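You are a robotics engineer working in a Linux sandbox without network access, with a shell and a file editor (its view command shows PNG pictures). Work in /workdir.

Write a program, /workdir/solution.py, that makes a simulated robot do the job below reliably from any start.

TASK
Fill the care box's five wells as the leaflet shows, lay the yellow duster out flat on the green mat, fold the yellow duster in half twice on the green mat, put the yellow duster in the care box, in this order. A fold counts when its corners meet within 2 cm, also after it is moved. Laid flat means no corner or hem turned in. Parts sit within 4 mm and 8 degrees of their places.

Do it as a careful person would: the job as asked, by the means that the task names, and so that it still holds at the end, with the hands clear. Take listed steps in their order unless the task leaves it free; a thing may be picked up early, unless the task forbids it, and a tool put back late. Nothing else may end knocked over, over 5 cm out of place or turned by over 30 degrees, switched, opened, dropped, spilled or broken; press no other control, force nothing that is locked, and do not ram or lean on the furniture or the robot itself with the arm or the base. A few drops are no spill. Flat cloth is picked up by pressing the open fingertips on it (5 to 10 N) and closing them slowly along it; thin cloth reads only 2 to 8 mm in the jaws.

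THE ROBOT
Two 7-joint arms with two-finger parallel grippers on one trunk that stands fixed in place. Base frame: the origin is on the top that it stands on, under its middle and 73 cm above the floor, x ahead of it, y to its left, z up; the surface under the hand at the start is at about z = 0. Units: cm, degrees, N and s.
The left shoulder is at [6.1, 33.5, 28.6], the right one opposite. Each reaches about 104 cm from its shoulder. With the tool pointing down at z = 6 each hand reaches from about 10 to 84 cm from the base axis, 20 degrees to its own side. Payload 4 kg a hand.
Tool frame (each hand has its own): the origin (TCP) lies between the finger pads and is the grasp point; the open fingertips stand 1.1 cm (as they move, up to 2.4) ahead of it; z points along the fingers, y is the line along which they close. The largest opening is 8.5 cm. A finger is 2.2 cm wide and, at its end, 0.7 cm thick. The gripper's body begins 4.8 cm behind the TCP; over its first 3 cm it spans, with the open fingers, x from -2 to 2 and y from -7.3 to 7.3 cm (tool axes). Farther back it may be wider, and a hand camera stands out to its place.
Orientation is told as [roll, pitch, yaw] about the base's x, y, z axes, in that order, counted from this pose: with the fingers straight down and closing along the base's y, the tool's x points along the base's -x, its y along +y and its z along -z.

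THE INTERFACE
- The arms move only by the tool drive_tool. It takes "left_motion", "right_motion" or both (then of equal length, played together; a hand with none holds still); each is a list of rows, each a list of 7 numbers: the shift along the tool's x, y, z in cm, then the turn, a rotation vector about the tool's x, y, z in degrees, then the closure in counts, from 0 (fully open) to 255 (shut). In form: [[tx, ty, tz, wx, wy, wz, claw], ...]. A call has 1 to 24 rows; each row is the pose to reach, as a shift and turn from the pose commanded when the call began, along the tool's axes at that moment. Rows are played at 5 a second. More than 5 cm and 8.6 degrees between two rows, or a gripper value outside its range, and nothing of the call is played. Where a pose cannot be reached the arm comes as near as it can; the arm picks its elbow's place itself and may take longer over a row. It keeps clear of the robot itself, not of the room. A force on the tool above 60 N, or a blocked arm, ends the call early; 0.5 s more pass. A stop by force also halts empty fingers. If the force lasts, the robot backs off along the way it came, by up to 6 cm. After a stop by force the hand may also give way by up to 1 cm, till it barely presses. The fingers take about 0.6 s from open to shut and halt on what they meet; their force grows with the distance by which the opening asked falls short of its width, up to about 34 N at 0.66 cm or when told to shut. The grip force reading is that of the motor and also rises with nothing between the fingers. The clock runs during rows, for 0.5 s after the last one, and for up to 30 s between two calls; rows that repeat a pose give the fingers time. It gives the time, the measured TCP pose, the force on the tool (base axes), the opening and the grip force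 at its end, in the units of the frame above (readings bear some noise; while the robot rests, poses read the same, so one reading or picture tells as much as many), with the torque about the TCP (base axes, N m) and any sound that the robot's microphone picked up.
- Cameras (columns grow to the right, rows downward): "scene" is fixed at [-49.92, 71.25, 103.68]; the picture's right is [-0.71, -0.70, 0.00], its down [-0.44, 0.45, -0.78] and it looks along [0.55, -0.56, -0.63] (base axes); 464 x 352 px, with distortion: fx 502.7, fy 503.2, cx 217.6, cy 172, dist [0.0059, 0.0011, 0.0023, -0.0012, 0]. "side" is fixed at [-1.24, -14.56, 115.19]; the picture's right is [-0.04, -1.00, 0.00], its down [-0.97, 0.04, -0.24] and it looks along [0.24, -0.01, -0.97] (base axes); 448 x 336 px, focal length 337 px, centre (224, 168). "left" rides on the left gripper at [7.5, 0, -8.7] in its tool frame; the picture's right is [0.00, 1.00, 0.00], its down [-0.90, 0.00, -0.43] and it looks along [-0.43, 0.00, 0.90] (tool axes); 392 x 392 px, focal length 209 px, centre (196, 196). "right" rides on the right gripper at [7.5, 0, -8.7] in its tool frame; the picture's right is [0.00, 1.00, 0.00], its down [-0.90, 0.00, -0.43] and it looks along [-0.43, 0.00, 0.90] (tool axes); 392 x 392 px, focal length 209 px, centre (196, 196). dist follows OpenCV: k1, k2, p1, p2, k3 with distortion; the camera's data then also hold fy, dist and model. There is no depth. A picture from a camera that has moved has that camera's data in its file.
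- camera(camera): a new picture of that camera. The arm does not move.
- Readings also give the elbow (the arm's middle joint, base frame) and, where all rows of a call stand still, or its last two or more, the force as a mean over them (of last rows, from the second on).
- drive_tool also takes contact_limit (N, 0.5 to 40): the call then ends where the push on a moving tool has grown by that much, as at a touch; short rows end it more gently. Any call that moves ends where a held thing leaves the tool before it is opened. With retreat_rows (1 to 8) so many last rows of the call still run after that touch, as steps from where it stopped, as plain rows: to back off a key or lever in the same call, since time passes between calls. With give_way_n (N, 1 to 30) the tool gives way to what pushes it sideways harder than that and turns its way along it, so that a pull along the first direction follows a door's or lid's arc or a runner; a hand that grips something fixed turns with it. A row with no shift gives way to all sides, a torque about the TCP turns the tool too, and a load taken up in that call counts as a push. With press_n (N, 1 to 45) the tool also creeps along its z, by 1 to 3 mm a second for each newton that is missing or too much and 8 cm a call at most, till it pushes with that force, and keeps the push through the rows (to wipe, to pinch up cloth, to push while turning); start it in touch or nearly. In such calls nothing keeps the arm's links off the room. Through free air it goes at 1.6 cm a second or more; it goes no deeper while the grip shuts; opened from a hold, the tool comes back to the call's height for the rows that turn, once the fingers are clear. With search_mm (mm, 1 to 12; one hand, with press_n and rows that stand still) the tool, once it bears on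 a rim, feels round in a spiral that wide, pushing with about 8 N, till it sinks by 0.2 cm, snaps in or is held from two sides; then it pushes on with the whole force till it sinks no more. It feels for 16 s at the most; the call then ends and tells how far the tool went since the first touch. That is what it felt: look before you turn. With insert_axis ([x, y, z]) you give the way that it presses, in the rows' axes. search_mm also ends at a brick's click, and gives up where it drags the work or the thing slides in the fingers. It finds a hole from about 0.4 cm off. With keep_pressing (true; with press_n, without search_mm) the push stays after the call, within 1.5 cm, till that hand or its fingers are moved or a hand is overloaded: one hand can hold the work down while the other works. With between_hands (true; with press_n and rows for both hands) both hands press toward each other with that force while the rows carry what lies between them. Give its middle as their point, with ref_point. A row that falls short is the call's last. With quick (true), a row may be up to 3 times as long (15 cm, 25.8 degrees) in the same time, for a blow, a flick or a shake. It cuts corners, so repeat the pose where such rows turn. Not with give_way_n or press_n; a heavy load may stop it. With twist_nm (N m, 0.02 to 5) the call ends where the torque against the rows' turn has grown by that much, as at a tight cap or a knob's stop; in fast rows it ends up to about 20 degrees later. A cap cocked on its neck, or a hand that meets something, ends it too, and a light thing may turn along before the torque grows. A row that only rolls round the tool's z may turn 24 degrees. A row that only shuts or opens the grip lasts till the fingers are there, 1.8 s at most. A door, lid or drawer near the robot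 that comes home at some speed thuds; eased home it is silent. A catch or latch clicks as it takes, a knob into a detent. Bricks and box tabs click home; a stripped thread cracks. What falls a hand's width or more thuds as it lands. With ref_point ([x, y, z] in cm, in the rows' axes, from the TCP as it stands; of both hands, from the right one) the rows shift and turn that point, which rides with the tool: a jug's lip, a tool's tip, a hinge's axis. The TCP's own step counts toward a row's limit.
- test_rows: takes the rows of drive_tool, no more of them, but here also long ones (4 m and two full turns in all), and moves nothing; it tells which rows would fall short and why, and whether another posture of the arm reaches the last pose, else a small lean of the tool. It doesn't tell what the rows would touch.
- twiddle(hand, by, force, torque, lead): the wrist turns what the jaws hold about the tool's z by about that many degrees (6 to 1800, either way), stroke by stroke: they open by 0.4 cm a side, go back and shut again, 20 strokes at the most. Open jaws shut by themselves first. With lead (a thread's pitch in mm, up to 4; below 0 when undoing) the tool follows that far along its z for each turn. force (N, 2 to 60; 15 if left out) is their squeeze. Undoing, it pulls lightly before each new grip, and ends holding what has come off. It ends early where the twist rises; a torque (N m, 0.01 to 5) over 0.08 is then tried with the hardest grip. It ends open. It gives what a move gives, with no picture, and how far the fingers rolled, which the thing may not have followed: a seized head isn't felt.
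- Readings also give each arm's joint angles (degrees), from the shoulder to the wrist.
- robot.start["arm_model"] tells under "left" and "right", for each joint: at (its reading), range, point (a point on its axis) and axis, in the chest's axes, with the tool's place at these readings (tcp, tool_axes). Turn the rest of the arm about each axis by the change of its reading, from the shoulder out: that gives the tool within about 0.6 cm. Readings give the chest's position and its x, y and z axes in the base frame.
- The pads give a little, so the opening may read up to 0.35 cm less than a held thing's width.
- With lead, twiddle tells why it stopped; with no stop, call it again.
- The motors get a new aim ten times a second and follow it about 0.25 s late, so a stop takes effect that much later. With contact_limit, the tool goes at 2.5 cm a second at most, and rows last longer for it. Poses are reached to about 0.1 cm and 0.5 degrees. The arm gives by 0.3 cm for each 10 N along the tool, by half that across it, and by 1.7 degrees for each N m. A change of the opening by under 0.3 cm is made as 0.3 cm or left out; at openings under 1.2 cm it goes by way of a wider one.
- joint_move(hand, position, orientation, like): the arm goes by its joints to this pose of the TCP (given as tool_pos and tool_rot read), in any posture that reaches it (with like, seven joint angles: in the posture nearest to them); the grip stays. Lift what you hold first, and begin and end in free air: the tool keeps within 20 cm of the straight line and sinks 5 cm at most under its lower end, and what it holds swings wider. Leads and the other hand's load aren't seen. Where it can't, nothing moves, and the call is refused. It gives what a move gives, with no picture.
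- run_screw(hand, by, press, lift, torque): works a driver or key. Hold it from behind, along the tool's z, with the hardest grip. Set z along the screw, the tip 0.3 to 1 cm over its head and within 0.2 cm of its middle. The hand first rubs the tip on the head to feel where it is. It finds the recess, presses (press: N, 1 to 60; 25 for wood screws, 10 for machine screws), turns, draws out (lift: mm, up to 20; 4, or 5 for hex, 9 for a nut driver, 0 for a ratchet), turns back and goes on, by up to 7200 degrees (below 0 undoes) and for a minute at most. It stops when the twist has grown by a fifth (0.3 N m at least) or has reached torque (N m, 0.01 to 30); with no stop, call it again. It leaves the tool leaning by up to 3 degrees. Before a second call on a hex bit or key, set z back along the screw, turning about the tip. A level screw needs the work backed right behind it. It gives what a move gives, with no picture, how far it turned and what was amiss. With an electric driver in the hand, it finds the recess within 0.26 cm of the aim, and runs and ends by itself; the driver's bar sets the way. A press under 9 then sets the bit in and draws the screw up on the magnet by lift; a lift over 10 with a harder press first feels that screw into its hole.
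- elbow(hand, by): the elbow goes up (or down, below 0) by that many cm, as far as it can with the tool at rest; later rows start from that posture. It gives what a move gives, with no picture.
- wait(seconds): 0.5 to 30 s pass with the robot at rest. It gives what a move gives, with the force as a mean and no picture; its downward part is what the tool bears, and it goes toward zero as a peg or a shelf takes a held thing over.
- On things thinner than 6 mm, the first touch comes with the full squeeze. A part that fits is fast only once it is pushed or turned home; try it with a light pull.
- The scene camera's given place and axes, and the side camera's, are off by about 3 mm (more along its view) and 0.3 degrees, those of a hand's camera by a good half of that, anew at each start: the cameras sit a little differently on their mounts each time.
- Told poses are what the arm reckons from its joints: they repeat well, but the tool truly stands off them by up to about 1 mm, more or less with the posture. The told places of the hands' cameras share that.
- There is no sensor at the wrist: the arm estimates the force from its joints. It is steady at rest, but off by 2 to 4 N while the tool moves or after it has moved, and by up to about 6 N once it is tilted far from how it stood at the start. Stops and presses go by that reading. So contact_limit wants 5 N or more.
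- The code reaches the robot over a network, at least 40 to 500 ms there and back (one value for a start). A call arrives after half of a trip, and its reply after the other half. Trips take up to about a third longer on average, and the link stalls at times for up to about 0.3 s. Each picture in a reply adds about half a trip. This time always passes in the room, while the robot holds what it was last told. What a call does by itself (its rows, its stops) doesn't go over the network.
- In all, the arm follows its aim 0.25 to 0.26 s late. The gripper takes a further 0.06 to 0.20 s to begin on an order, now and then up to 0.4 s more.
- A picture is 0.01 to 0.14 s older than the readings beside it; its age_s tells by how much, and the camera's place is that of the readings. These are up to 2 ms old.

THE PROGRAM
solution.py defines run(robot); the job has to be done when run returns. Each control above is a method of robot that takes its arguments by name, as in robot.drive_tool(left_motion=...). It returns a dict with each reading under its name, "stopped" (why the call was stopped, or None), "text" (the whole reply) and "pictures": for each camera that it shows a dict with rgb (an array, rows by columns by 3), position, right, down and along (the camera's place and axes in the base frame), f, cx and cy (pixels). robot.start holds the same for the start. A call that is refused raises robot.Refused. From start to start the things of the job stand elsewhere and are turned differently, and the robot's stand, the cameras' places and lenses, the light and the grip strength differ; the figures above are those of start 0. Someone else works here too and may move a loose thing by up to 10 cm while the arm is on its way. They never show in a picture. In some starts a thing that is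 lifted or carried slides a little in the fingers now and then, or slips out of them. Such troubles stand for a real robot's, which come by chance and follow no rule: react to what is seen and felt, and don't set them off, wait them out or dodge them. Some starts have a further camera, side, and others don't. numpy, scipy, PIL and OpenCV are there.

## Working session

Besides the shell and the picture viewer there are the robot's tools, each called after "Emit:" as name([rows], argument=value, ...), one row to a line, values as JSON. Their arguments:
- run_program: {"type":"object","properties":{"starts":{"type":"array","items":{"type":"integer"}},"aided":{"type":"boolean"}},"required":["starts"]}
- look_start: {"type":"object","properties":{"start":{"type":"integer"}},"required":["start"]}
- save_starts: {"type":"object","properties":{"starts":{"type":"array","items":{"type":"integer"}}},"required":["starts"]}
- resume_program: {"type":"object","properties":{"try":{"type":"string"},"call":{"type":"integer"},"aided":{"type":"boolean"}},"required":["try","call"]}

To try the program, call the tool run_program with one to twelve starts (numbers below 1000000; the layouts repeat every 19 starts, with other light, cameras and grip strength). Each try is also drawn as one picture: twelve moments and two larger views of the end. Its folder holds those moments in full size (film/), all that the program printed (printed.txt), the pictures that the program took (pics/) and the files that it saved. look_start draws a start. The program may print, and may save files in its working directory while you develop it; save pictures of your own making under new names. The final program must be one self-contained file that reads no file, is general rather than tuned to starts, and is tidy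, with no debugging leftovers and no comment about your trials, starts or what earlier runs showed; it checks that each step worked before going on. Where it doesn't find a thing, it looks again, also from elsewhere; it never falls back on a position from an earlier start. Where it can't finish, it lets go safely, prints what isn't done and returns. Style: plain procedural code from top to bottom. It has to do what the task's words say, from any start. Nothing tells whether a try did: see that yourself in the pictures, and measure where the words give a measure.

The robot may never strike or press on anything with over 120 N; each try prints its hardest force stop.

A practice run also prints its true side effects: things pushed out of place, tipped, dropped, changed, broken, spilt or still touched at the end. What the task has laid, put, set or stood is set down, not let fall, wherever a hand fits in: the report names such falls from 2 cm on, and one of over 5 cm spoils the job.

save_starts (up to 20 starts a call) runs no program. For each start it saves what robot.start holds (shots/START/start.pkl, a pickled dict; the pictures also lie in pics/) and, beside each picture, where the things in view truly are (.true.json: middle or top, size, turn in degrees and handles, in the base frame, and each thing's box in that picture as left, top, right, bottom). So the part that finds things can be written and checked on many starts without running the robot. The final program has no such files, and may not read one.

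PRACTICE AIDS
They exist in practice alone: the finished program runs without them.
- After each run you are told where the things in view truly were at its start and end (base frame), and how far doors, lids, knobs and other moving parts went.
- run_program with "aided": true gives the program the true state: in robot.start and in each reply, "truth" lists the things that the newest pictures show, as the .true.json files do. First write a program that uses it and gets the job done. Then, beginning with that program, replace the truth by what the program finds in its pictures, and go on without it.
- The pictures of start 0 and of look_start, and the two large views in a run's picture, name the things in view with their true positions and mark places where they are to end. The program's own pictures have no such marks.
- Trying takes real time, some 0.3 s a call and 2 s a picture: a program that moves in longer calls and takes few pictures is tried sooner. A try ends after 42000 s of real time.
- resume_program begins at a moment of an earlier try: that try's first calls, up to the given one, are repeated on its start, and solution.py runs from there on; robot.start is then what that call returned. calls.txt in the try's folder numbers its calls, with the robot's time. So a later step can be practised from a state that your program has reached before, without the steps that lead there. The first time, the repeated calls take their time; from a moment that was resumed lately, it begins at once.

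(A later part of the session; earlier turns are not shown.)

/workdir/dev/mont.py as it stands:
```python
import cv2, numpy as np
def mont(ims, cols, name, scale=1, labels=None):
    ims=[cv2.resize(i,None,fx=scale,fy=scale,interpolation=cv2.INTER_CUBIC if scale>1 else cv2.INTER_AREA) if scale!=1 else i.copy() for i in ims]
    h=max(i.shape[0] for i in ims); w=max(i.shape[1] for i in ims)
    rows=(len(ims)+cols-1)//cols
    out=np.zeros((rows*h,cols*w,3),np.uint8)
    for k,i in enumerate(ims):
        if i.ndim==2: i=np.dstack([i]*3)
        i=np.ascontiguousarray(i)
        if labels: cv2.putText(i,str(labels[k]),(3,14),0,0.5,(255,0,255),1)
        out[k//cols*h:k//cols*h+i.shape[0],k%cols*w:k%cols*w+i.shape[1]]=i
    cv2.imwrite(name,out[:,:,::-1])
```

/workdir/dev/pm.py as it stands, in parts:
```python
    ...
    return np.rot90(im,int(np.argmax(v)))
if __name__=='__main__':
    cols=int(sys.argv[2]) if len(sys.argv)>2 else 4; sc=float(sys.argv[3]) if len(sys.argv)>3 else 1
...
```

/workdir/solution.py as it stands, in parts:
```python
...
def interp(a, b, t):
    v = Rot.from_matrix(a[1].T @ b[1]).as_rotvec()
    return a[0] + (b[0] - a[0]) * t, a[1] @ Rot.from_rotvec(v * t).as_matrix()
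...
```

View /workdir/v/a.png

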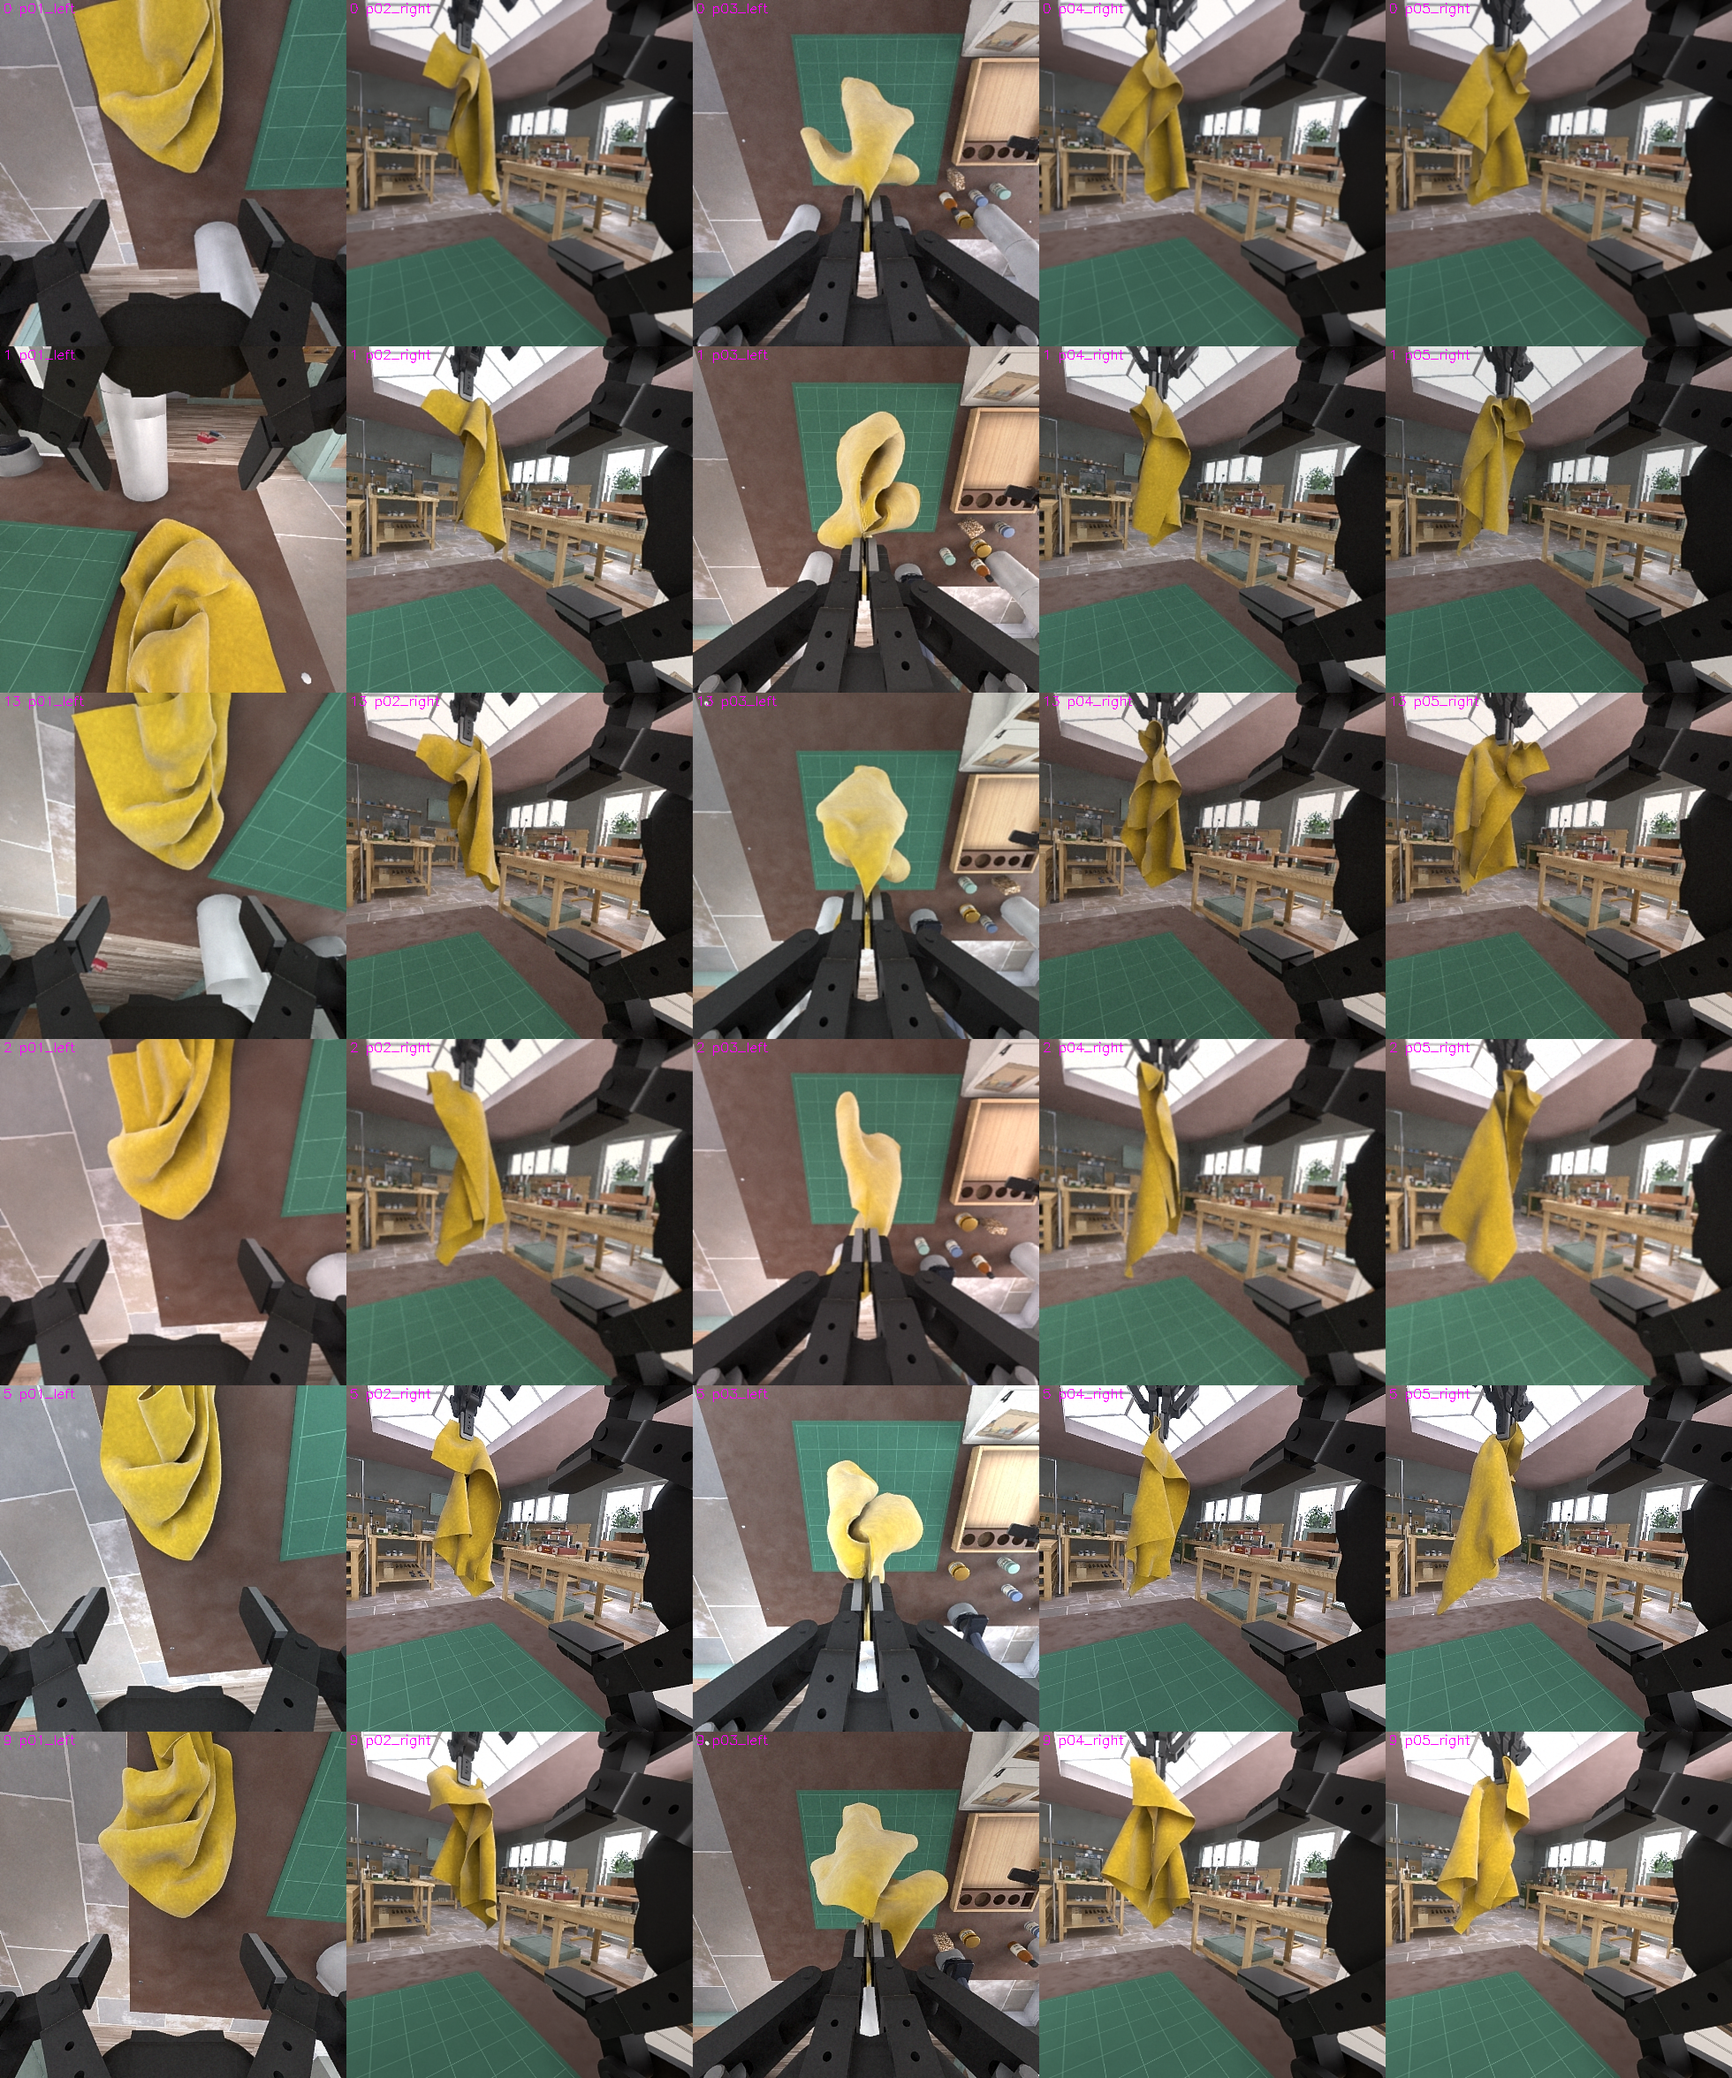

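```bash
cd /workdir; cat > dev/lib1.py <<'E'
import numpy as np, cv2, pickle, time
from scipy.spatial.transform import Rotation as Rot
from scipy import ndimage
np.set_printoptions(precision=1, suppress=True, linewidth=200)
R0 = np.diag([-1.0, 1.0, -1.0])
UP = np.array([0, 0, 1.0])
HANDS = ('left', 'right')
SH = {'left': np.array([6, 33, 28.58]), 'right': np.array([6, -33, 28.58])}
TIP = 2.35
S = {}
T0 = time.time()
def log(*a):
    with open('log.txt', 'a') as f:
        print('[%5.1f|%4.0f|%d]' % (S['last']['clock'], time.time() - T0, S['calls']), *a, file=f)
def unit(v):
    v = np.array(v, float); return v / np.linalg.norm(v)
def wrap(a):
    return (a + 180) % 360 - 180
def head(v):
    return float(np.degrees(np.arctan2(v[1], v[0])))
def way(a):
    return np.array([np.cos(np.radians(a)), np.sin(np.radians(a)), 0])
def at(p, z):
    return np.array([p[0], p[1], z], float)
def turn(axis, deg):
    return Rot.from_rotvec(unit(axis) * deg, degrees=True).as_matrix()
def rpy(*a):
    return Rot.from_euler('xyz', a, degrees=True).as_matrix() @ R0
def meas(h):
    r = S['last']
    return np.array(r[h + '_tool_pos'], float), rpy(*r[h + '_tool_rot'])
def claw(gap):
    return float(np.interp(gap, [-1, 0, 4.17, 5.24, 8.52], [255, 229, 126.5, 100, 0]))
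def init(robot):
    S.update(robot=robot, last=robot.start, n=0, calls=0)
    S['cmd'] = {h: meas(h) for h in HANDS}
    S['claw'] = {h: 255 if robot.start[h + '_finger_gap'] < 1.2 else claw(robot.start[h + '_finger_gap']) for h in HANDS}
def natural(h, p, R):
    w = np.array(p, float) - 30.95 * R[:, 2] - SH[h]
    d = np.linalg.norm(w); a, b = 42.08, 31.44
    az = np.arctan2(w[1], w[0]); dd = np.clip(d, 12, a + b - .01)
    q4 = np.pi - np.arccos((a * a + b * b - dd * dd) / (2 * a * b))
    q2 = np.arccos(w[2] / d) - np.arccos((a * a + dd * dd - b * b) / (2 * a * dd))
    M = Rot.from_euler('ZY', [az, q2 + q4]).as_matrix().T @ R @ np.diag([-1., -1, 1])
    q5, q6, q7 = np.arctan2(M[1, 2], M[0, 2]), np.arccos(np.clip(M[2, 2], -1, 1)), np.arctan2(M[2, 1], -M[2, 0])
    s = 1 if h == 'left' else -1
    return np.degrees([-s * az, q2, 0, q4, s * q5, q6, s * q7]), d
def easy(h, p, R):
    q, d = natural(h, p, R)
    return 28 <= d <= 70.5 and q[5] < 104
def downward(yaw):
    return turn(UP, yaw) @ np.diag([1., -1, -1])
def lean(h, tip, yaw):
    """pose with the fingertips at tip, leaning along the arm as little as its reach needs"""
    side = np.cross(tip - SH[h], UP)
    for t in sorted(np.arange(-45, 70, 1.0), key=abs):
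        R = turn(side, t) @ downward(yaw)
        if easy(h, tip - TIP * R[:, 2], R):
            return tip - TIP * R[:, 2], R
    log('NO LEAN', h, tip)
    return tip + TIP * UP, downward(yaw)
def level(h, tip, yaw):
    for t in sorted(np.arange(-32, 50, 1.0), key=abs):
        R = turn(way(yaw - 90), t) @ downward(yaw)
        p = tip - TIP * R[:, 2] + UP * 1.1 * abs(R[2, 0])
        if easy(h, p, R):
            return p, R, t
def play(paths, **kw):
    n = max(len(p) for p in paths.values())
    for k in range(0, n, 24):
        args = {}
        for h, p in paths.items():
            p = (p + [p[-1]] * (n - len(p)))[k:k + 24]
            p0, Rc = S['cmd'][h]
            args[h + '_motion'] = [[*map(float, Rc.T @ (q - p0)), *map(float, Rot.from_matrix(Rc.T @ R).as_rotvec(degrees=True)), float(c)] for q, R, c in p]
            S['cmd'][h] = (np.array(p[-1][0], float), p[-1][1]); S['claw'][h] = p[-1][2]
        r = S['last'] = S['robot'].drive_tool(**args, **kw); S['calls'] += 1
        for h in paths:
            if r['stopped'] or 'press_n' in kw or np.linalg.norm(meas(h)[0] - S['cmd'][h][0]) > 0.7:
                if 'press_n' not in kw: log('SHORT', h, S['cmd'][h][0], meas(h)[0], r[h + '_joint angles'], [l for l in r['text'].split('\n') if not l.startswith(('left', 'right', 'chest', 'clock'))])
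                S['cmd'][h] = meas(h)
        if r['stopped']:
            log('STOPPED', r['stopped']); break
    return r
def move(ways, step=4.5, hold=0, **kw):
    """ways: hand -> list of (pos, R) or (pos, R, claw)"""
    m = max(len(w) for w in ways.values())
    pts = {h: [(*S['cmd'][h], S['claw'][h])] for h in ways}
    for h, w in ways.items():
        for g in w + [w[-1]] * (m - len(w)):
            pts[h].append((np.array(g[0], float), g[1], g[2] if len(g) > 2 else pts[h][-1][2]))
    cost = [max(max(np.linalg.norm(p[i + 1][0] - p[i][0]) / step, np.degrees(Rot.from_matrix(p[i][1].T @ p[i + 1][1]).magnitude()) / 8, 1e-3) for p in pts.values()) for i in range(m)]
    ends = np.concatenate([[0], np.cumsum(cost)])
    n = int(np.ceil(ends[-1])); paths = {h: [] for h in ways}
    for t in np.linspace(0, ends[-1], n + 1)[1:]:
        i = min(np.searchsorted(ends, t) - 1, m - 1); f = (t - ends[i]) / cost[i]
        for h, p in pts.items():
            v = Rot.from_matrix(p[i][1].T @ p[i + 1][1]).as_rotvec()
            paths[h].append((p[i][0] + f * (p[i + 1][0] - p[i][0]), p[i][1] @ Rot.from_rotvec(v * f).as_matrix(), p[i + 1][2]))
    return play({h: p + [p[-1]] * hold for h, p in paths.items()}, **kw)
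def jmove(h, p, R):
    q, d = natural(h, p, R)
    S['last'] = S['robot'].joint_move(hand=h, position=[float(v) for v in p], orientation=[float(v) for v in Rot.from_matrix(R @ R0).as_euler('xyz', degrees=True)], like=[float(v) for v in q]); S['calls'] += 1
    S['cmd'][h] = meas(h)
def snap(cam, tag=None):
    r = S['robot'].camera(camera=cam); S['calls'] += 1
    p = r['pictures'][cam]
    S['n'] += 1
    pickle.dump({'pic': p, 'truth': r.get('truth'), 'read': {k: v for k, v in S['last'].items() if k not in ('pictures', 'truth', 'text')}}, open('p%02d_%s.pkl' % (S['n'], tag or cam), 'wb'))
    return p
def show(h, tag=''):
    r = S['last']
    log(tag, h, r[h + '_tool_pos'], 'F', r[h + '_wrist_force'], 'gap', r[h + '_finger_gap'], 'gf', r[h + '_grip_force'], 'q', np.round(r[h + '_joint angles']).astype(int))
def thing(name, key=None):
    for t in S['last'].get('truth') or []:
        if t['name'] == name and (key is None or key in t): return t
def du(tag=''):
    t = thing('yellow duster')
    log(tag, 'duster', t and (t['own_corners'], t['top_z'], t['lies_open']))
def project(pic, P):
    d = np.asarray(P, float) - pic['position']
    z = np.maximum(d @ pic['along'], 1e-3)
    return np.stack([pic['cx'] + pic['f'] * (d @ pic['right']) / z, pic['cy'] + pic['f'] * (d @ pic['down']) / z], -1)
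CELL = 0.2
def flat_view(pic, centre, half, z):
    n = int(2 * half / CELL)
    g = (np.arange(n) - (n - 1) / 2) * CELL
    P = np.stack([*np.meshgrid(centre[0] + g, centre[1] + g, indexing='ij'), np.full((n, n), z)], -1)
    uv = project(pic, P).astype(np.float32) - 0.5
    return cv2.remap(pic['rgb'], uv[..., 0], uv[..., 1], cv2.INTER_LINEAR), P
def yellow(rgb):
    r, g, b = np.moveaxis(cv2.GaussianBlur(rgb.astype(np.float32), (0, 0), 0.8), -1, 0)
    y = (r + g) / 2 - b
    sat = y / (r + 10)
    core = (sat > 0.45) & (g > 0.65 * r) & (g < 1.05 * r) & (y > 40)
    if core.sum() < 50: return core
    return (r > 0.97 * g) & (g > 0.65 * r) & ((y > 0.5 * np.median(y[core])) | (sat > 0.42) & (y > 25))
def outline(pic, centre, half=30, z=0.4):
    im, P = flat_view(pic, centre, half, z)
    m = cv2.morphologyEx(yellow(im).astype(np.uint8), cv2.MORPH_CLOSE, np.ones((3, 3), np.uint8))
    c = max(cv2.findContours(m, cv2.RETR_EXTERNAL, cv2.CHAIN_APPROX_NONE)[0], key=cv2.contourArea)[:, 0]
    c = ndimage.gaussian_filter1d(P[c[:, 1], c[:, 0], :2], 1.5, axis=0, mode='wrap')
    s = np.concatenate([[0], np.cumsum(np.linalg.norm(np.diff(np.vstack([c, c[:1]]), axis=0), axis=1))])
    t = np.arange(0, s[-1], 0.25)
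    c = np.stack([np.interp(t, s[:-1], c[:, k], period=s[-1]) for k in range(2)], 1)
    if area(c) < 0: c = c[::-1]
    return c
def cross(a, b):
    return a[..., 0] * b[..., 1] - a[..., 1] * b[..., 0]
def area(c):
    return cross(c, np.roll(c, -1, 0)).sum() / 2
def angles(c, near, far):
    a = np.roll(c, far, 0) - np.roll(c, near, 0); b = np.roll(c, -far, 0) - np.roll(c, -near, 0)
    return np.degrees(np.arctan2(cross(b, a), (a * b).sum(1))) % 360, a, b
def tips(c):
    sharp = angles(c, 0, 8)[0]
    ang, a, b = angles(c, 3, 20)
    out = []
    for i in np.flatnonzero((sharp == ndimage.minimum_filter1d(sharp, 21, mode='wrap')) & (sharp < 145)):
        u = head(b[i]) + ang[i] / 2
        out.append(dict(i=i, p=at(c[i], 0), inward=wrap(u), angle=ang[i], sharp=sharp[i]))
    return out
def pinch_pose(h, tip, yaw, spin=0):
    best = None
    az = head(tip - SH[h])
    for dy in range(-90, 91, 10):
        for y in (yaw + dy, yaw + dy + 180):
            y = az + wrap(y - az)
            lv = level(h, tip, y)
            if lv:
                cost = abs(dy) + abs(lv[2]) * 1.2 + 2 * max(0, abs(y - az) - 100) + 2 * max(0, abs(y + spin - az) - 100) + 0.05 * abs(y - az)
                if best is None or cost < best[0]: best = (cost, lv[0], lv[1], y, lv[2], dy)
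    log('pinch pose', h, tip, 'yaw %.0f tilt %.0f dev %.0f' % best[3:])
    return best[1:4]
def yaw_now(h):
    R = S['cmd'][h][1]
    v = np.cross(R[:, 2], -UP); n = np.linalg.norm(v)
    if n > 1e-6: R = turn(v, np.degrees(np.arcsin(min(n, 1)))) @ R
    return head(R[:, 0])
def tip_now(h):
    p, R = S['cmd'][h]
    return p + TIP * R[:, 2]
def glide(h, pts, yaws=None):
    """waypoints for the fingertips along pts"""
    cur, y0 = tip_now(h), yaw_now(h)
    out = []
    for k, p in enumerate(pts):
        az0, az1 = head(cur - SH[h]), head(p - SH[h])
        y0 = az0 + wrap(y0 - az0)
        y1 = y0 if yaws is None else az1 + wrap(yaws[k] - az1)
        for f in (0.25, 0.5, 0.75, 1):
            out.append(lean(h, cur + (p - cur) * f, y0 + (y1 - y0) * f))
        cur, y0 = p, y1
    return out
def pinch(poses, gap=4.0, force=7, rows=6):
    ways = {}
    for h, (p, R, y) in poses.items():
        ways[h] = [(*w, claw(gap)) for w in glide(h, [p + TIP * R[:, 2] + UP * 10], [y])[:-1]] + [(p + UP * 9, R), (p + UP * 0.4, R)]
    move(ways)
    cs = [claw(gap)] * 3 + list(np.linspace(claw(gap), 255, rows + 1)[1:]) + [255] * 2
    play({h: [(*S['cmd'][h], c) for c in cs] for h in poses}, press_n=force)
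    for h in poses: show(h, 'pinch')
def release(hands, gap=4.0):
    play({h: [(S['cmd'][h][0] + UP * z, S['cmd'][h][1], claw(gap)) for z in (0, 0, 0, 1, 3, 6)] for h in hands})
E
cat > dev/e4.py <<'E'
SIDE = 30
def park(mat):
    return np.array([32, mat[1] - 40, 24.0])
def look(mat, tag, centre=None):
    centre = mat if centre is None else centre
    ways = {'left': [(*w, 0) for w in glide('left', [at(centre, 37) + [1, 0, 0]], [0])]}
    ways['right'] = glide('right', [at(tip_now('right'), 20) * .7 + .3 * park(mat), park(mat)], [yaw_now('right'), 30])[1::2]
    move(ways)
    c = outline(snap('left', tag), centre)
    T = tips(c); du(tag)
    log('area %.0f' % area(c), [(t['p'][:2].round(1).tolist(), int(t['angle']), int(t['sharp'])) for t in T])
    return c, T
def spot(t, d=2.3):
    return at(t['p'] + d * way(t['inward']), 0.3)
def drag_out(h, t, mat, length, dirn):
    y_end = dirn + 180
    ps = pinch_pose(h, spot(t), t['inward'], wrap(y_end - t['inward']))
    pinch({h: ps})
    g = tip_now(h); d = way(dirn)
    a = at(mat - 21 * d, length + 3)
    az = head(a - SH[h])
    y = az + np.clip(wrap(ps[2] + wrap(y_end - t['inward']) - az), -110, 110)
    move({h: glide(h, [at(g, 8), at((g + a) / 2, length + 3), a], [ps[2], ps[2], y])}, hold=2); du('hang'); show(h)
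    move({h: glide(h, [at(mat - 5 * d, length * .45), at(mat + 10 * d, 7), at(mat + 19 * d, 1.0)])}, step=3); show(h)
    release([h])
    return mat + 21 * d
def spread(ta, tb, c, mat):
    mid = at(c.mean(0), 0)
    best = None
    for L, R in ((ta, tb), (tb, ta)):
        spin = wrap(90 - head(L['p'] - R['p']))
        if best is None or abs(spin) < abs(best[0]): best = (spin, L, R)
    spin, L, R = best
    ps = {'left': pinch_pose('left', spot(L), L['inward'], spin), 'right': pinch_pose('right', spot(R), R['inward'], spin)}
    pinch(ps)
    g = {h: tip_now(h) for h in HANDS}
    w = np.linalg.norm((g['left'] - g['right'])[:2]); m0 = (g['left'] + g['right']) / 2; a0 = head(g['left'] - g['right'])
    log('spread width', w, 'spin', spin)
    def both(keys):
        return {h: glide(h, [m + s * (w + e) / 2 * way(a0 + spin * f) for m, f, e in keys], [ps[h][2] + spin * f for m, f, e in keys]) for h, s in (('left', 1), ('right', -1))}
    top = at(mat + [-17, 0, 0], 34)
    move(both([(at(m0, 8), 0, 0), (at(.7 * m0 + .3 * top, 25), .3, 0), (at(.3 * m0 + .7 * top, 34), .7, 0), (top, 1, 0.3)]), hold=2); du('curtain'); show('left'); show('right')
    snap('scene')
    move(both([(at(mat + [-8, 0, 0], 22), 1, .3), (at(mat + [4, 0, 0], 8), 1, .3), (at(mat + [13, 0, 0], 1.0), 1, .3)]), step=3); show('left'); show('right')
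    release(HANDS)
def run(robot):
    init(robot)
    d = thing('yellow duster'); mat = at(thing('green mat')['top'], 0); m = at(d['centre'], 0)
    jmove('right', *lean('right', park(mat), 30))
    jmove('left', *lean('left', at(m, 30), 0))
    c, T = look(mat, 'heap', m)
    t = max(T, key=lambda t: t['p'][0])
    end = drag_out('left', t, mat, 42, 0)
    c, T = look(mat, 'drag1')
    t = max(T, key=lambda t: np.linalg.norm(t['p'] - end))
    end = drag_out('left', t, mat, 42, 75)
    c, T = look(mat, 'drag2')
    A = min(T, key=lambda t: np.linalg.norm(t['p'] - end))
    far = max(T, key=lambda t: np.linalg.norm(t['p'] - end))
    u = unit(far['p'] - A['p'])
    G = max([t for t in T if t is not A], key=lambda t: abs(cross(u, t['p'] - A['p'])) - max(0, abs(np.linalg.norm(t['p'] - A['p']) - SIDE) - 2))
    spread(A, G, c, mat)
    c, T = look(mat, 'spread1')
    def score(a, b):
        return abs(a['angle'] - 90) + abs(b['angle'] - 90) + 6 * abs(np.linalg.norm(a['p'] - b['p']) - SIDE)
    a, b = min([(a, b) for i, a in enumerate(T) for b in T[:i]], key=lambda p: score(*p))
    spread(a, b, c, mat)
    c, T = look(mat, 'spread2')
E
cat dev/lib1.py dev/e4.py > solution.py; cat > dev/t1.py <<'E'
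import sys,glob; sys.path.insert(0,'dev')
exec(open('dev/lib1.py').read())
from mont import mont
ims=[]
for f in sorted(glob.glob('runs/005*/p01*'))+['runs/003_start0/p09_left.pkl','runs/002_start0/p02_left.pkl']:
    d=pickle.load(open(f,'rb')); m=[t for t in d['truth'] if 'duster' in t['name']][0]['centre']
    im,P=flat_view(d['pic'],m,30,.4); c=outline(d['pic'],m)
    px=lambda p:(int((p[1]-P[0,0,1])/CELL),int((p[0]-P[0,0,0])/CELL))
    for p in c: cv2.circle(im,px(p),0,(255,0,0))
    for t in tips(c): cv2.line(im,px(t['p']),px(t['p']+2*way(t['inward'])),(0,0,255))
    ims.append(im[::-1,::-1])
mont(ims,4,'v/a.png',1.3)
E
python3 dev/t1.py
```

```text
(no output)
```

View /workdir/v/a.png

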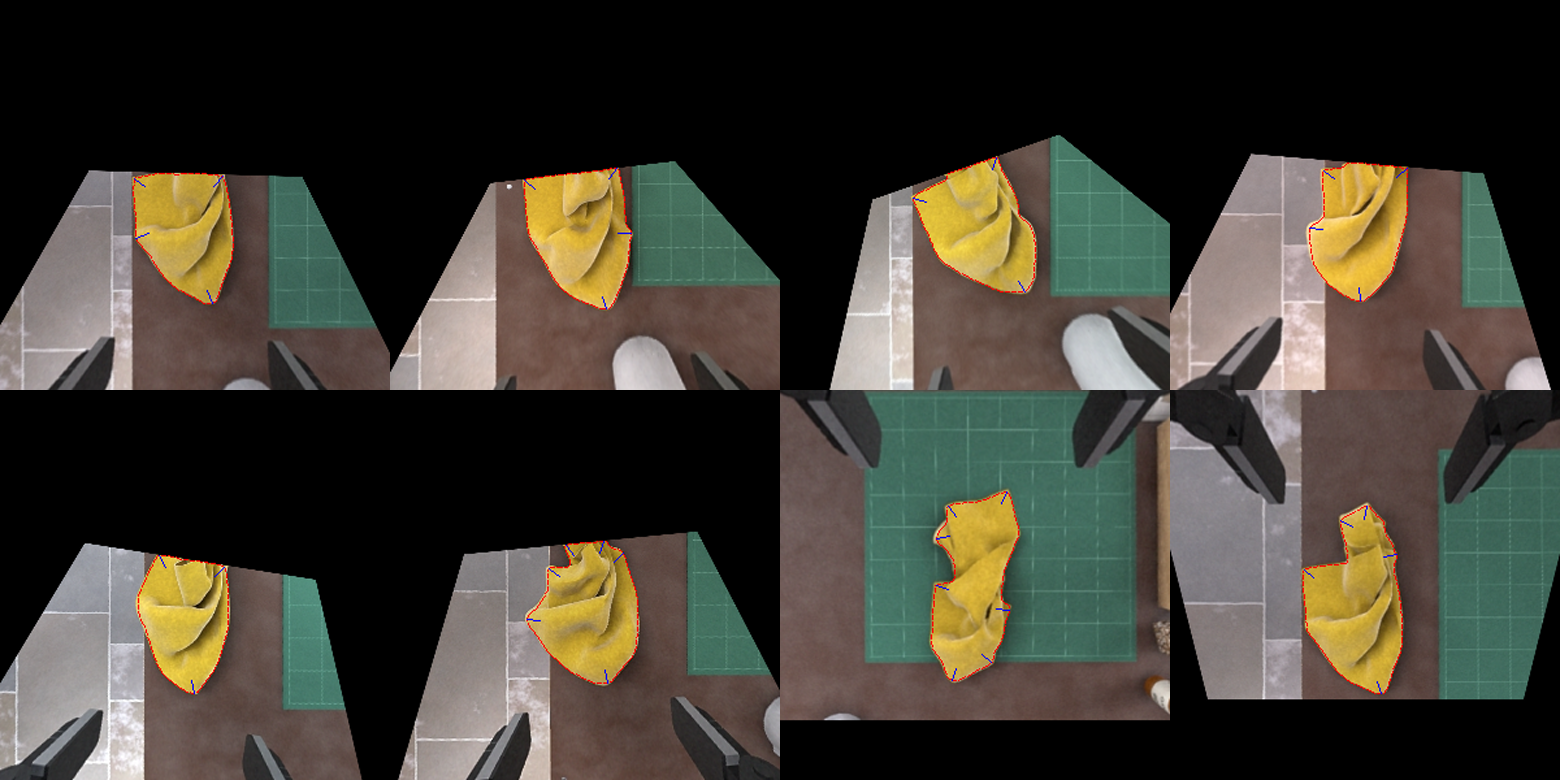

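```bash
cd /workdir; cat > dev/mock.py <<'E'
"""kinematic stand-in: follows rows exactly, draws a fixed polygon as the duster"""
import sys, os, pickle, json, runpy, numpy as np, cv2
from scipy.spatial.transform import Rotation as Rot
R0=np.diag([-1.,1,-1])
class Refused(Exception): pass
class Mock:
    Refused=Refused
    def __init__(s,n):
        s.start=pickle.load(open(f'/workdir/shots/{n}/start.pkl','rb'))
        T={}
        for c in s.start['pictures']:
            for t in json.load(open(f'/workdir/shots/{n}/pics/000_{c}.true.json'))['things']: T[t['name']+str('top' in t)]=t
        s.truth=s.start['truth']=list(T.values()); s.T=T
        s.pose={h:(np.array(s.start[h+'_tool_pos']),Rot.from_euler('xyz',s.start[h+'_tool_rot'],degrees=True).as_matrix()@R0) for h in('left','right')}
        s.t=0; s.gap={'left':8.5,'right':8.5}; s.npic=0
    def reply(s):
        r=dict(s.start,clock=s.t,pictures={},stopped=None)
        for h,(p,R) in s.pose.items():
            r[h+'_tool_pos']=p.round(2).tolist(); r[h+'_tool_rot']=Rot.from_matrix(R@R0).as_euler('xyz',degrees=True).tolist(); r[h+'_finger_gap']=s.gap[h]
        return r
    def drive_tool(s,left_motion=None,right_motion=None,**kw):
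        for h,m in(('left',left_motion),('right',right_motion)):
            if m is None: continue
            m=np.array(m); assert 1<=len(m)<=24 and m[:,6].min()>=0 and m[:,6].max()<=255
            p,R=s.pose[h]; prev=np.zeros(7); k=3 if kw.get('quick') else 1
            for row in m:
                assert np.linalg.norm(row[:3]-prev[:3])<=5*k,(h,row,prev)
                assert np.degrees((Rot.from_rotvec(prev[3:6],degrees=True).inv()*Rot.from_rotvec(row[3:6],degrees=True)).magnitude())<=8.6*k,(h,row,prev)
                prev=row
                RR=R@Rot.from_rotvec(row[3:6],degrees=True).as_matrix(); pp=p+R@row[:3]
                d=np.linalg.norm(pp-30.95*RR[:,2]-[6,33 if h=='left' else -33,28.6])
                if not 25.5<d<72.5: print('reach',h,pp.round(1),round(d,1),'t',s.t)
            s.pose[h]=(pp,RR); s.gap[h]=max(0.3,8.5*(1-row[6]/229)); n=len(m)
        s.t+=n*.2+.9
        return s.reply()
    def joint_move(s,hand,position,orientation,like=None):
        s.pose[hand]=(np.array(position),Rot.from_euler('xyz',orientation,degrees=True).as_matrix()@R0); s.t+=8
        return s.reply()
    def wait(s,seconds): s.t+=seconds; return s.reply()
    def camera(s,camera):
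        s.t+=.5; s.npic+=1
        if camera not in s.pose: return dict(pictures={camera:s.start['pictures'][camera]},truth=s.truth)
        p,R=s.pose[camera]
        pic=dict(position=p+R@[7.5,0,-8.7],right=R[:,1],down=R@[-.903,0,-.429],along=R@[-.429,0,.903],f=209.4,cx=196.,cy=196.)
        im=np.zeros((392,392,3),np.uint8); im[:]=(110,85,80)
        m=np.array(s.T['green matTrue']['top'])
        def draw(P,col):
            d=P-pic['position']; z=d@pic['along']
            uv=np.stack([196+209.4*(d@pic['right'])/z,196+209.4*(d@pic['down'])/z],1)-.5
            if z.min()>1: cv2.fillPoly(im,[(uv*16).astype(np.int32)],col,cv2.LINE_AA,4)
        sq=np.array([[1,1,0],[1,-1,0],[-1,-1,0],[-1,1,0.]])
        draw(m+21*sq,(70,125,100)); draw(m+s.shape(s)(sq) if hasattr(s,'shape') else m+15*sq@Rot.from_euler('z',.1).as_matrix(),(215,175,40))
        pic['rgb']=im
        return dict(pictures={camera:pic},truth=s.truth,stopped=None)
if __name__=='__main__':
    os.makedirs('/tmp/mock',exist_ok=True); os.chdir('/tmp/mock')
    for n in map(int,sys.argv[1:]):
        if os.path.exists('log.txt'): os.remove('log.txt')
        r=Mock(n); runpy.run_path('/workdir/solution.py')['run'](r); print(n,'done',r.t)
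        os.system('grep -E "NO |SHORT" log.txt')
E
python3 dev/mock.py 0 4 9 13; cat /tmp/mock/log.txt | cut -c1-150 | head -30
```

```text
[ 24.2|   0|6] NO LEAN left [13.5 28.5 45. ]
0 done 109.3
4 done 109.9
9 done 111.9
13 done 108.49999999999999
[ 17.3|   0|4] heap duster ([[36.3, 57.5, 0.1], [29.7, 48.1, 0.1], [17.6, 46.9, 0.1], [28.9, 61.1, 0.1]], 6.1, 0.31)
[ 17.3|   0|4] area 373 [([19.9, 21.2], 84, 91), ([49.6, 21.2], 95, 103), ([50.6, 32.0], 90, 100), ([21.4, 34.9], 90, 103)]
[ 17.3|   0|4] pinch pose left [48.8 30.5  0.3] yaw 39 tilt 0 dev 0
[ 24.0|   0|6] pinch left [48.79, 30.51, 3.05] F [0.0, 0.0, 0.0] gap 0.3 gf 0.0 q [-32  40 -74  82  38  86 140]
[ 28.5|   0|7] hang duster ([[36.3, 57.5, 0.1], [29.7, 48.1, 0.1], [17.6, 46.9, 0.1], [28.9, 61.1, 0.1]], 6.1, 0.31)
[ 28.5|   0|7]  left [13.37, 18.76, 47.33] F [0.0, 0.0, 0.0] gap 0.3 gf 0.0 q [-32  40 -74  82  38  86 140]
[ 33.6|   0|8]  left [53.5, 18.5, 3.35] F [0.0, 0.0, 0.0] gap 0.3 gf 0.0 q [-32  40 -74  82  38  86 140]
[ 38.2|   0|11] drag1 duster ([[36.3, 57.5, 0.1], [29.7, 48.1, 0.1], [17.6, 46.9, 0.1], [28.9, 61.1, 0.1]], 6.1, 0.31)
[ 38.2|   0|11] area 898 [([18.3, 5.3], 90, 100), ([47.7, 2.3], 90, 101), ([50.7, 31.7], 90, 100), ([21.1, 34.7], 90, 101)]
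[ 38.2|   0|11] pinch pose left [20.1  6.7  0.3] yaw 40 tilt 0 dev 0
[ 44.7|   0|13] pinch left [20.09, 6.75, 3.05] F [0.0, 0.0, 0.0] gap 0.3 gf 0.0 q [-32  40 -74  82  38  86 140]
[ 52.7|   0|15] hang duster ([[36.3, 57.5, 0.1], [29.7, 48.1, 0.1], [17.6, 46.9, 0.1], [28.9, 61.1, 0.1]], 6.1, 0.31)
[ 52.7|   0|15]  left [29.0, -1.68, 47.35] F [0.0, 0.0, 0.0] gap 0.3 gf 0.0 q [-32  40 -74  82  38  86 140]
[ 57.8|   0|16]  left [39.42, 36.85, 3.35] F [0.0, 0.0, 0.0] gap 0.3 gf 0.0 q [-32  40 -74  82  38  86 140]
[ 63.6|   0|19] drag2 duster ([[36.3, 57.5, 0.1], [29.7, 48.1, 0.1], [17.6, 46.9, 0.1], [28.9, 61.1, 0.1]], 6.1, 0.31)
[ 63.6|   0|19] area 898 [([47.7, 2.3], 90, 101), ([50.7, 31.7], 90, 99), ([21.1, 34.7], 90, 101), ([18.3, 5.2], 90, 98)]
[ 63.6|   0|19] pinch pose left [22.6 32.9  0.3] yaw -10 tilt -20 dev 40
[ 63.6|   0|19] pinch pose right [48.9 30.2  0.3] yaw 40 tilt 11 dev 0
[ 71.1|   0|21] pinch left [23.38, 32.77, 3.28] F [0.0, 0.0, 0.0] gap 0.3 gf 0.0 q [-32  40 -74  82  38  86 140]
[ 71.1|   0|21] pinch right [48.6, 29.93, 3.22] F [0.0, 0.0, 0.0] gap 0.3 gf 0.0 q [ -6  20 -44  88  14  78 141]
[ 71.1|   0|21] spread width 26.494231815777475 spin -84.20083029846879
[ 75.2|   0|22] curtain duster ([[36.3, 57.5, 0.1], [29.7, 48.1, 0.1], [17.6, 46.9, 0.1], [28.9, 61.1, 0.1]], 6.1, 0.31)
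[ 75.2|   0|22]  left [17.51, 31.9, 36.35] F [0.0, 0.0, 0.0] gap 0.3 gf 0.0 q [-32  40 -74  82  38  86 140]
[ 75.2|   0|22]  right [17.49, 5.11, 36.35] F [0.0, 0.0, 0.0] gap 0.3 gf 0.0 q [ -6  20 -44  88  14  78 141]
[ 79.6|   0|24]  left [47.51, 31.9, 3.35] F [0.0, 0.0, 0.0] gap 0.3 gf 0.0 q [-32  40 -74  82  38  86 140]
[ 79.6|   0|24]  right [47.49, 5.11, 3.35] F [0.0, 0.0, 0.0] gap 0.3 gf 0.0 q [ -6  20 -44  88  14  78 141]
[ 85.8|   0|27] spread1 duster ([[36.3, 57.5, 0.1], [29.7, 48.1, 0.1], [17.6, 46.9, 0.1], [28.9, 61.1, 0.1]], 6.1, 0.31)
[ 85.8|   0|27] area 898 [([47.7, 2.3], 89, 100), ([50.7, 31.7], 90, 99), ([21.1, 34.7], 90, 101), ([18.3, 5.3], 90, 99)]
[ 85.8|   0|27] pinch pose left [22.6 32.9  0.3] yaw -10 tilt -20 dev 40
[ 85.8|   1|27] pinch pose right [48.9 30.2  0.3] yaw 40 tilt 11 dev 0
```

```bash
cd /workdir; python3 - <<'E'
s=open('dev/e4.py').read()
s=s.replace("    g = tip_now(h); d = way(dirn)\n","    g = tip_now(h); d = way(dirn)\n    if dirn == 0: mat = np.array([42, mat[1] - 3, 0])\n")
s=s.replace("top = at(mat + [-17, 0, 0], 34)","top = np.array([22, mat[1], 34])")
open('dev/e4.py','w').write(s)
E
cat dev/lib1.py dev/e4.py > solution.py; python3 dev/mock.py 0 4 9 13 11
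```

```text
0 done 106.79999999999997
4 done 107.99999999999997
9 done 110.50000000000003
13 done 105.79999999999998
11 done 110.50000000000003
```

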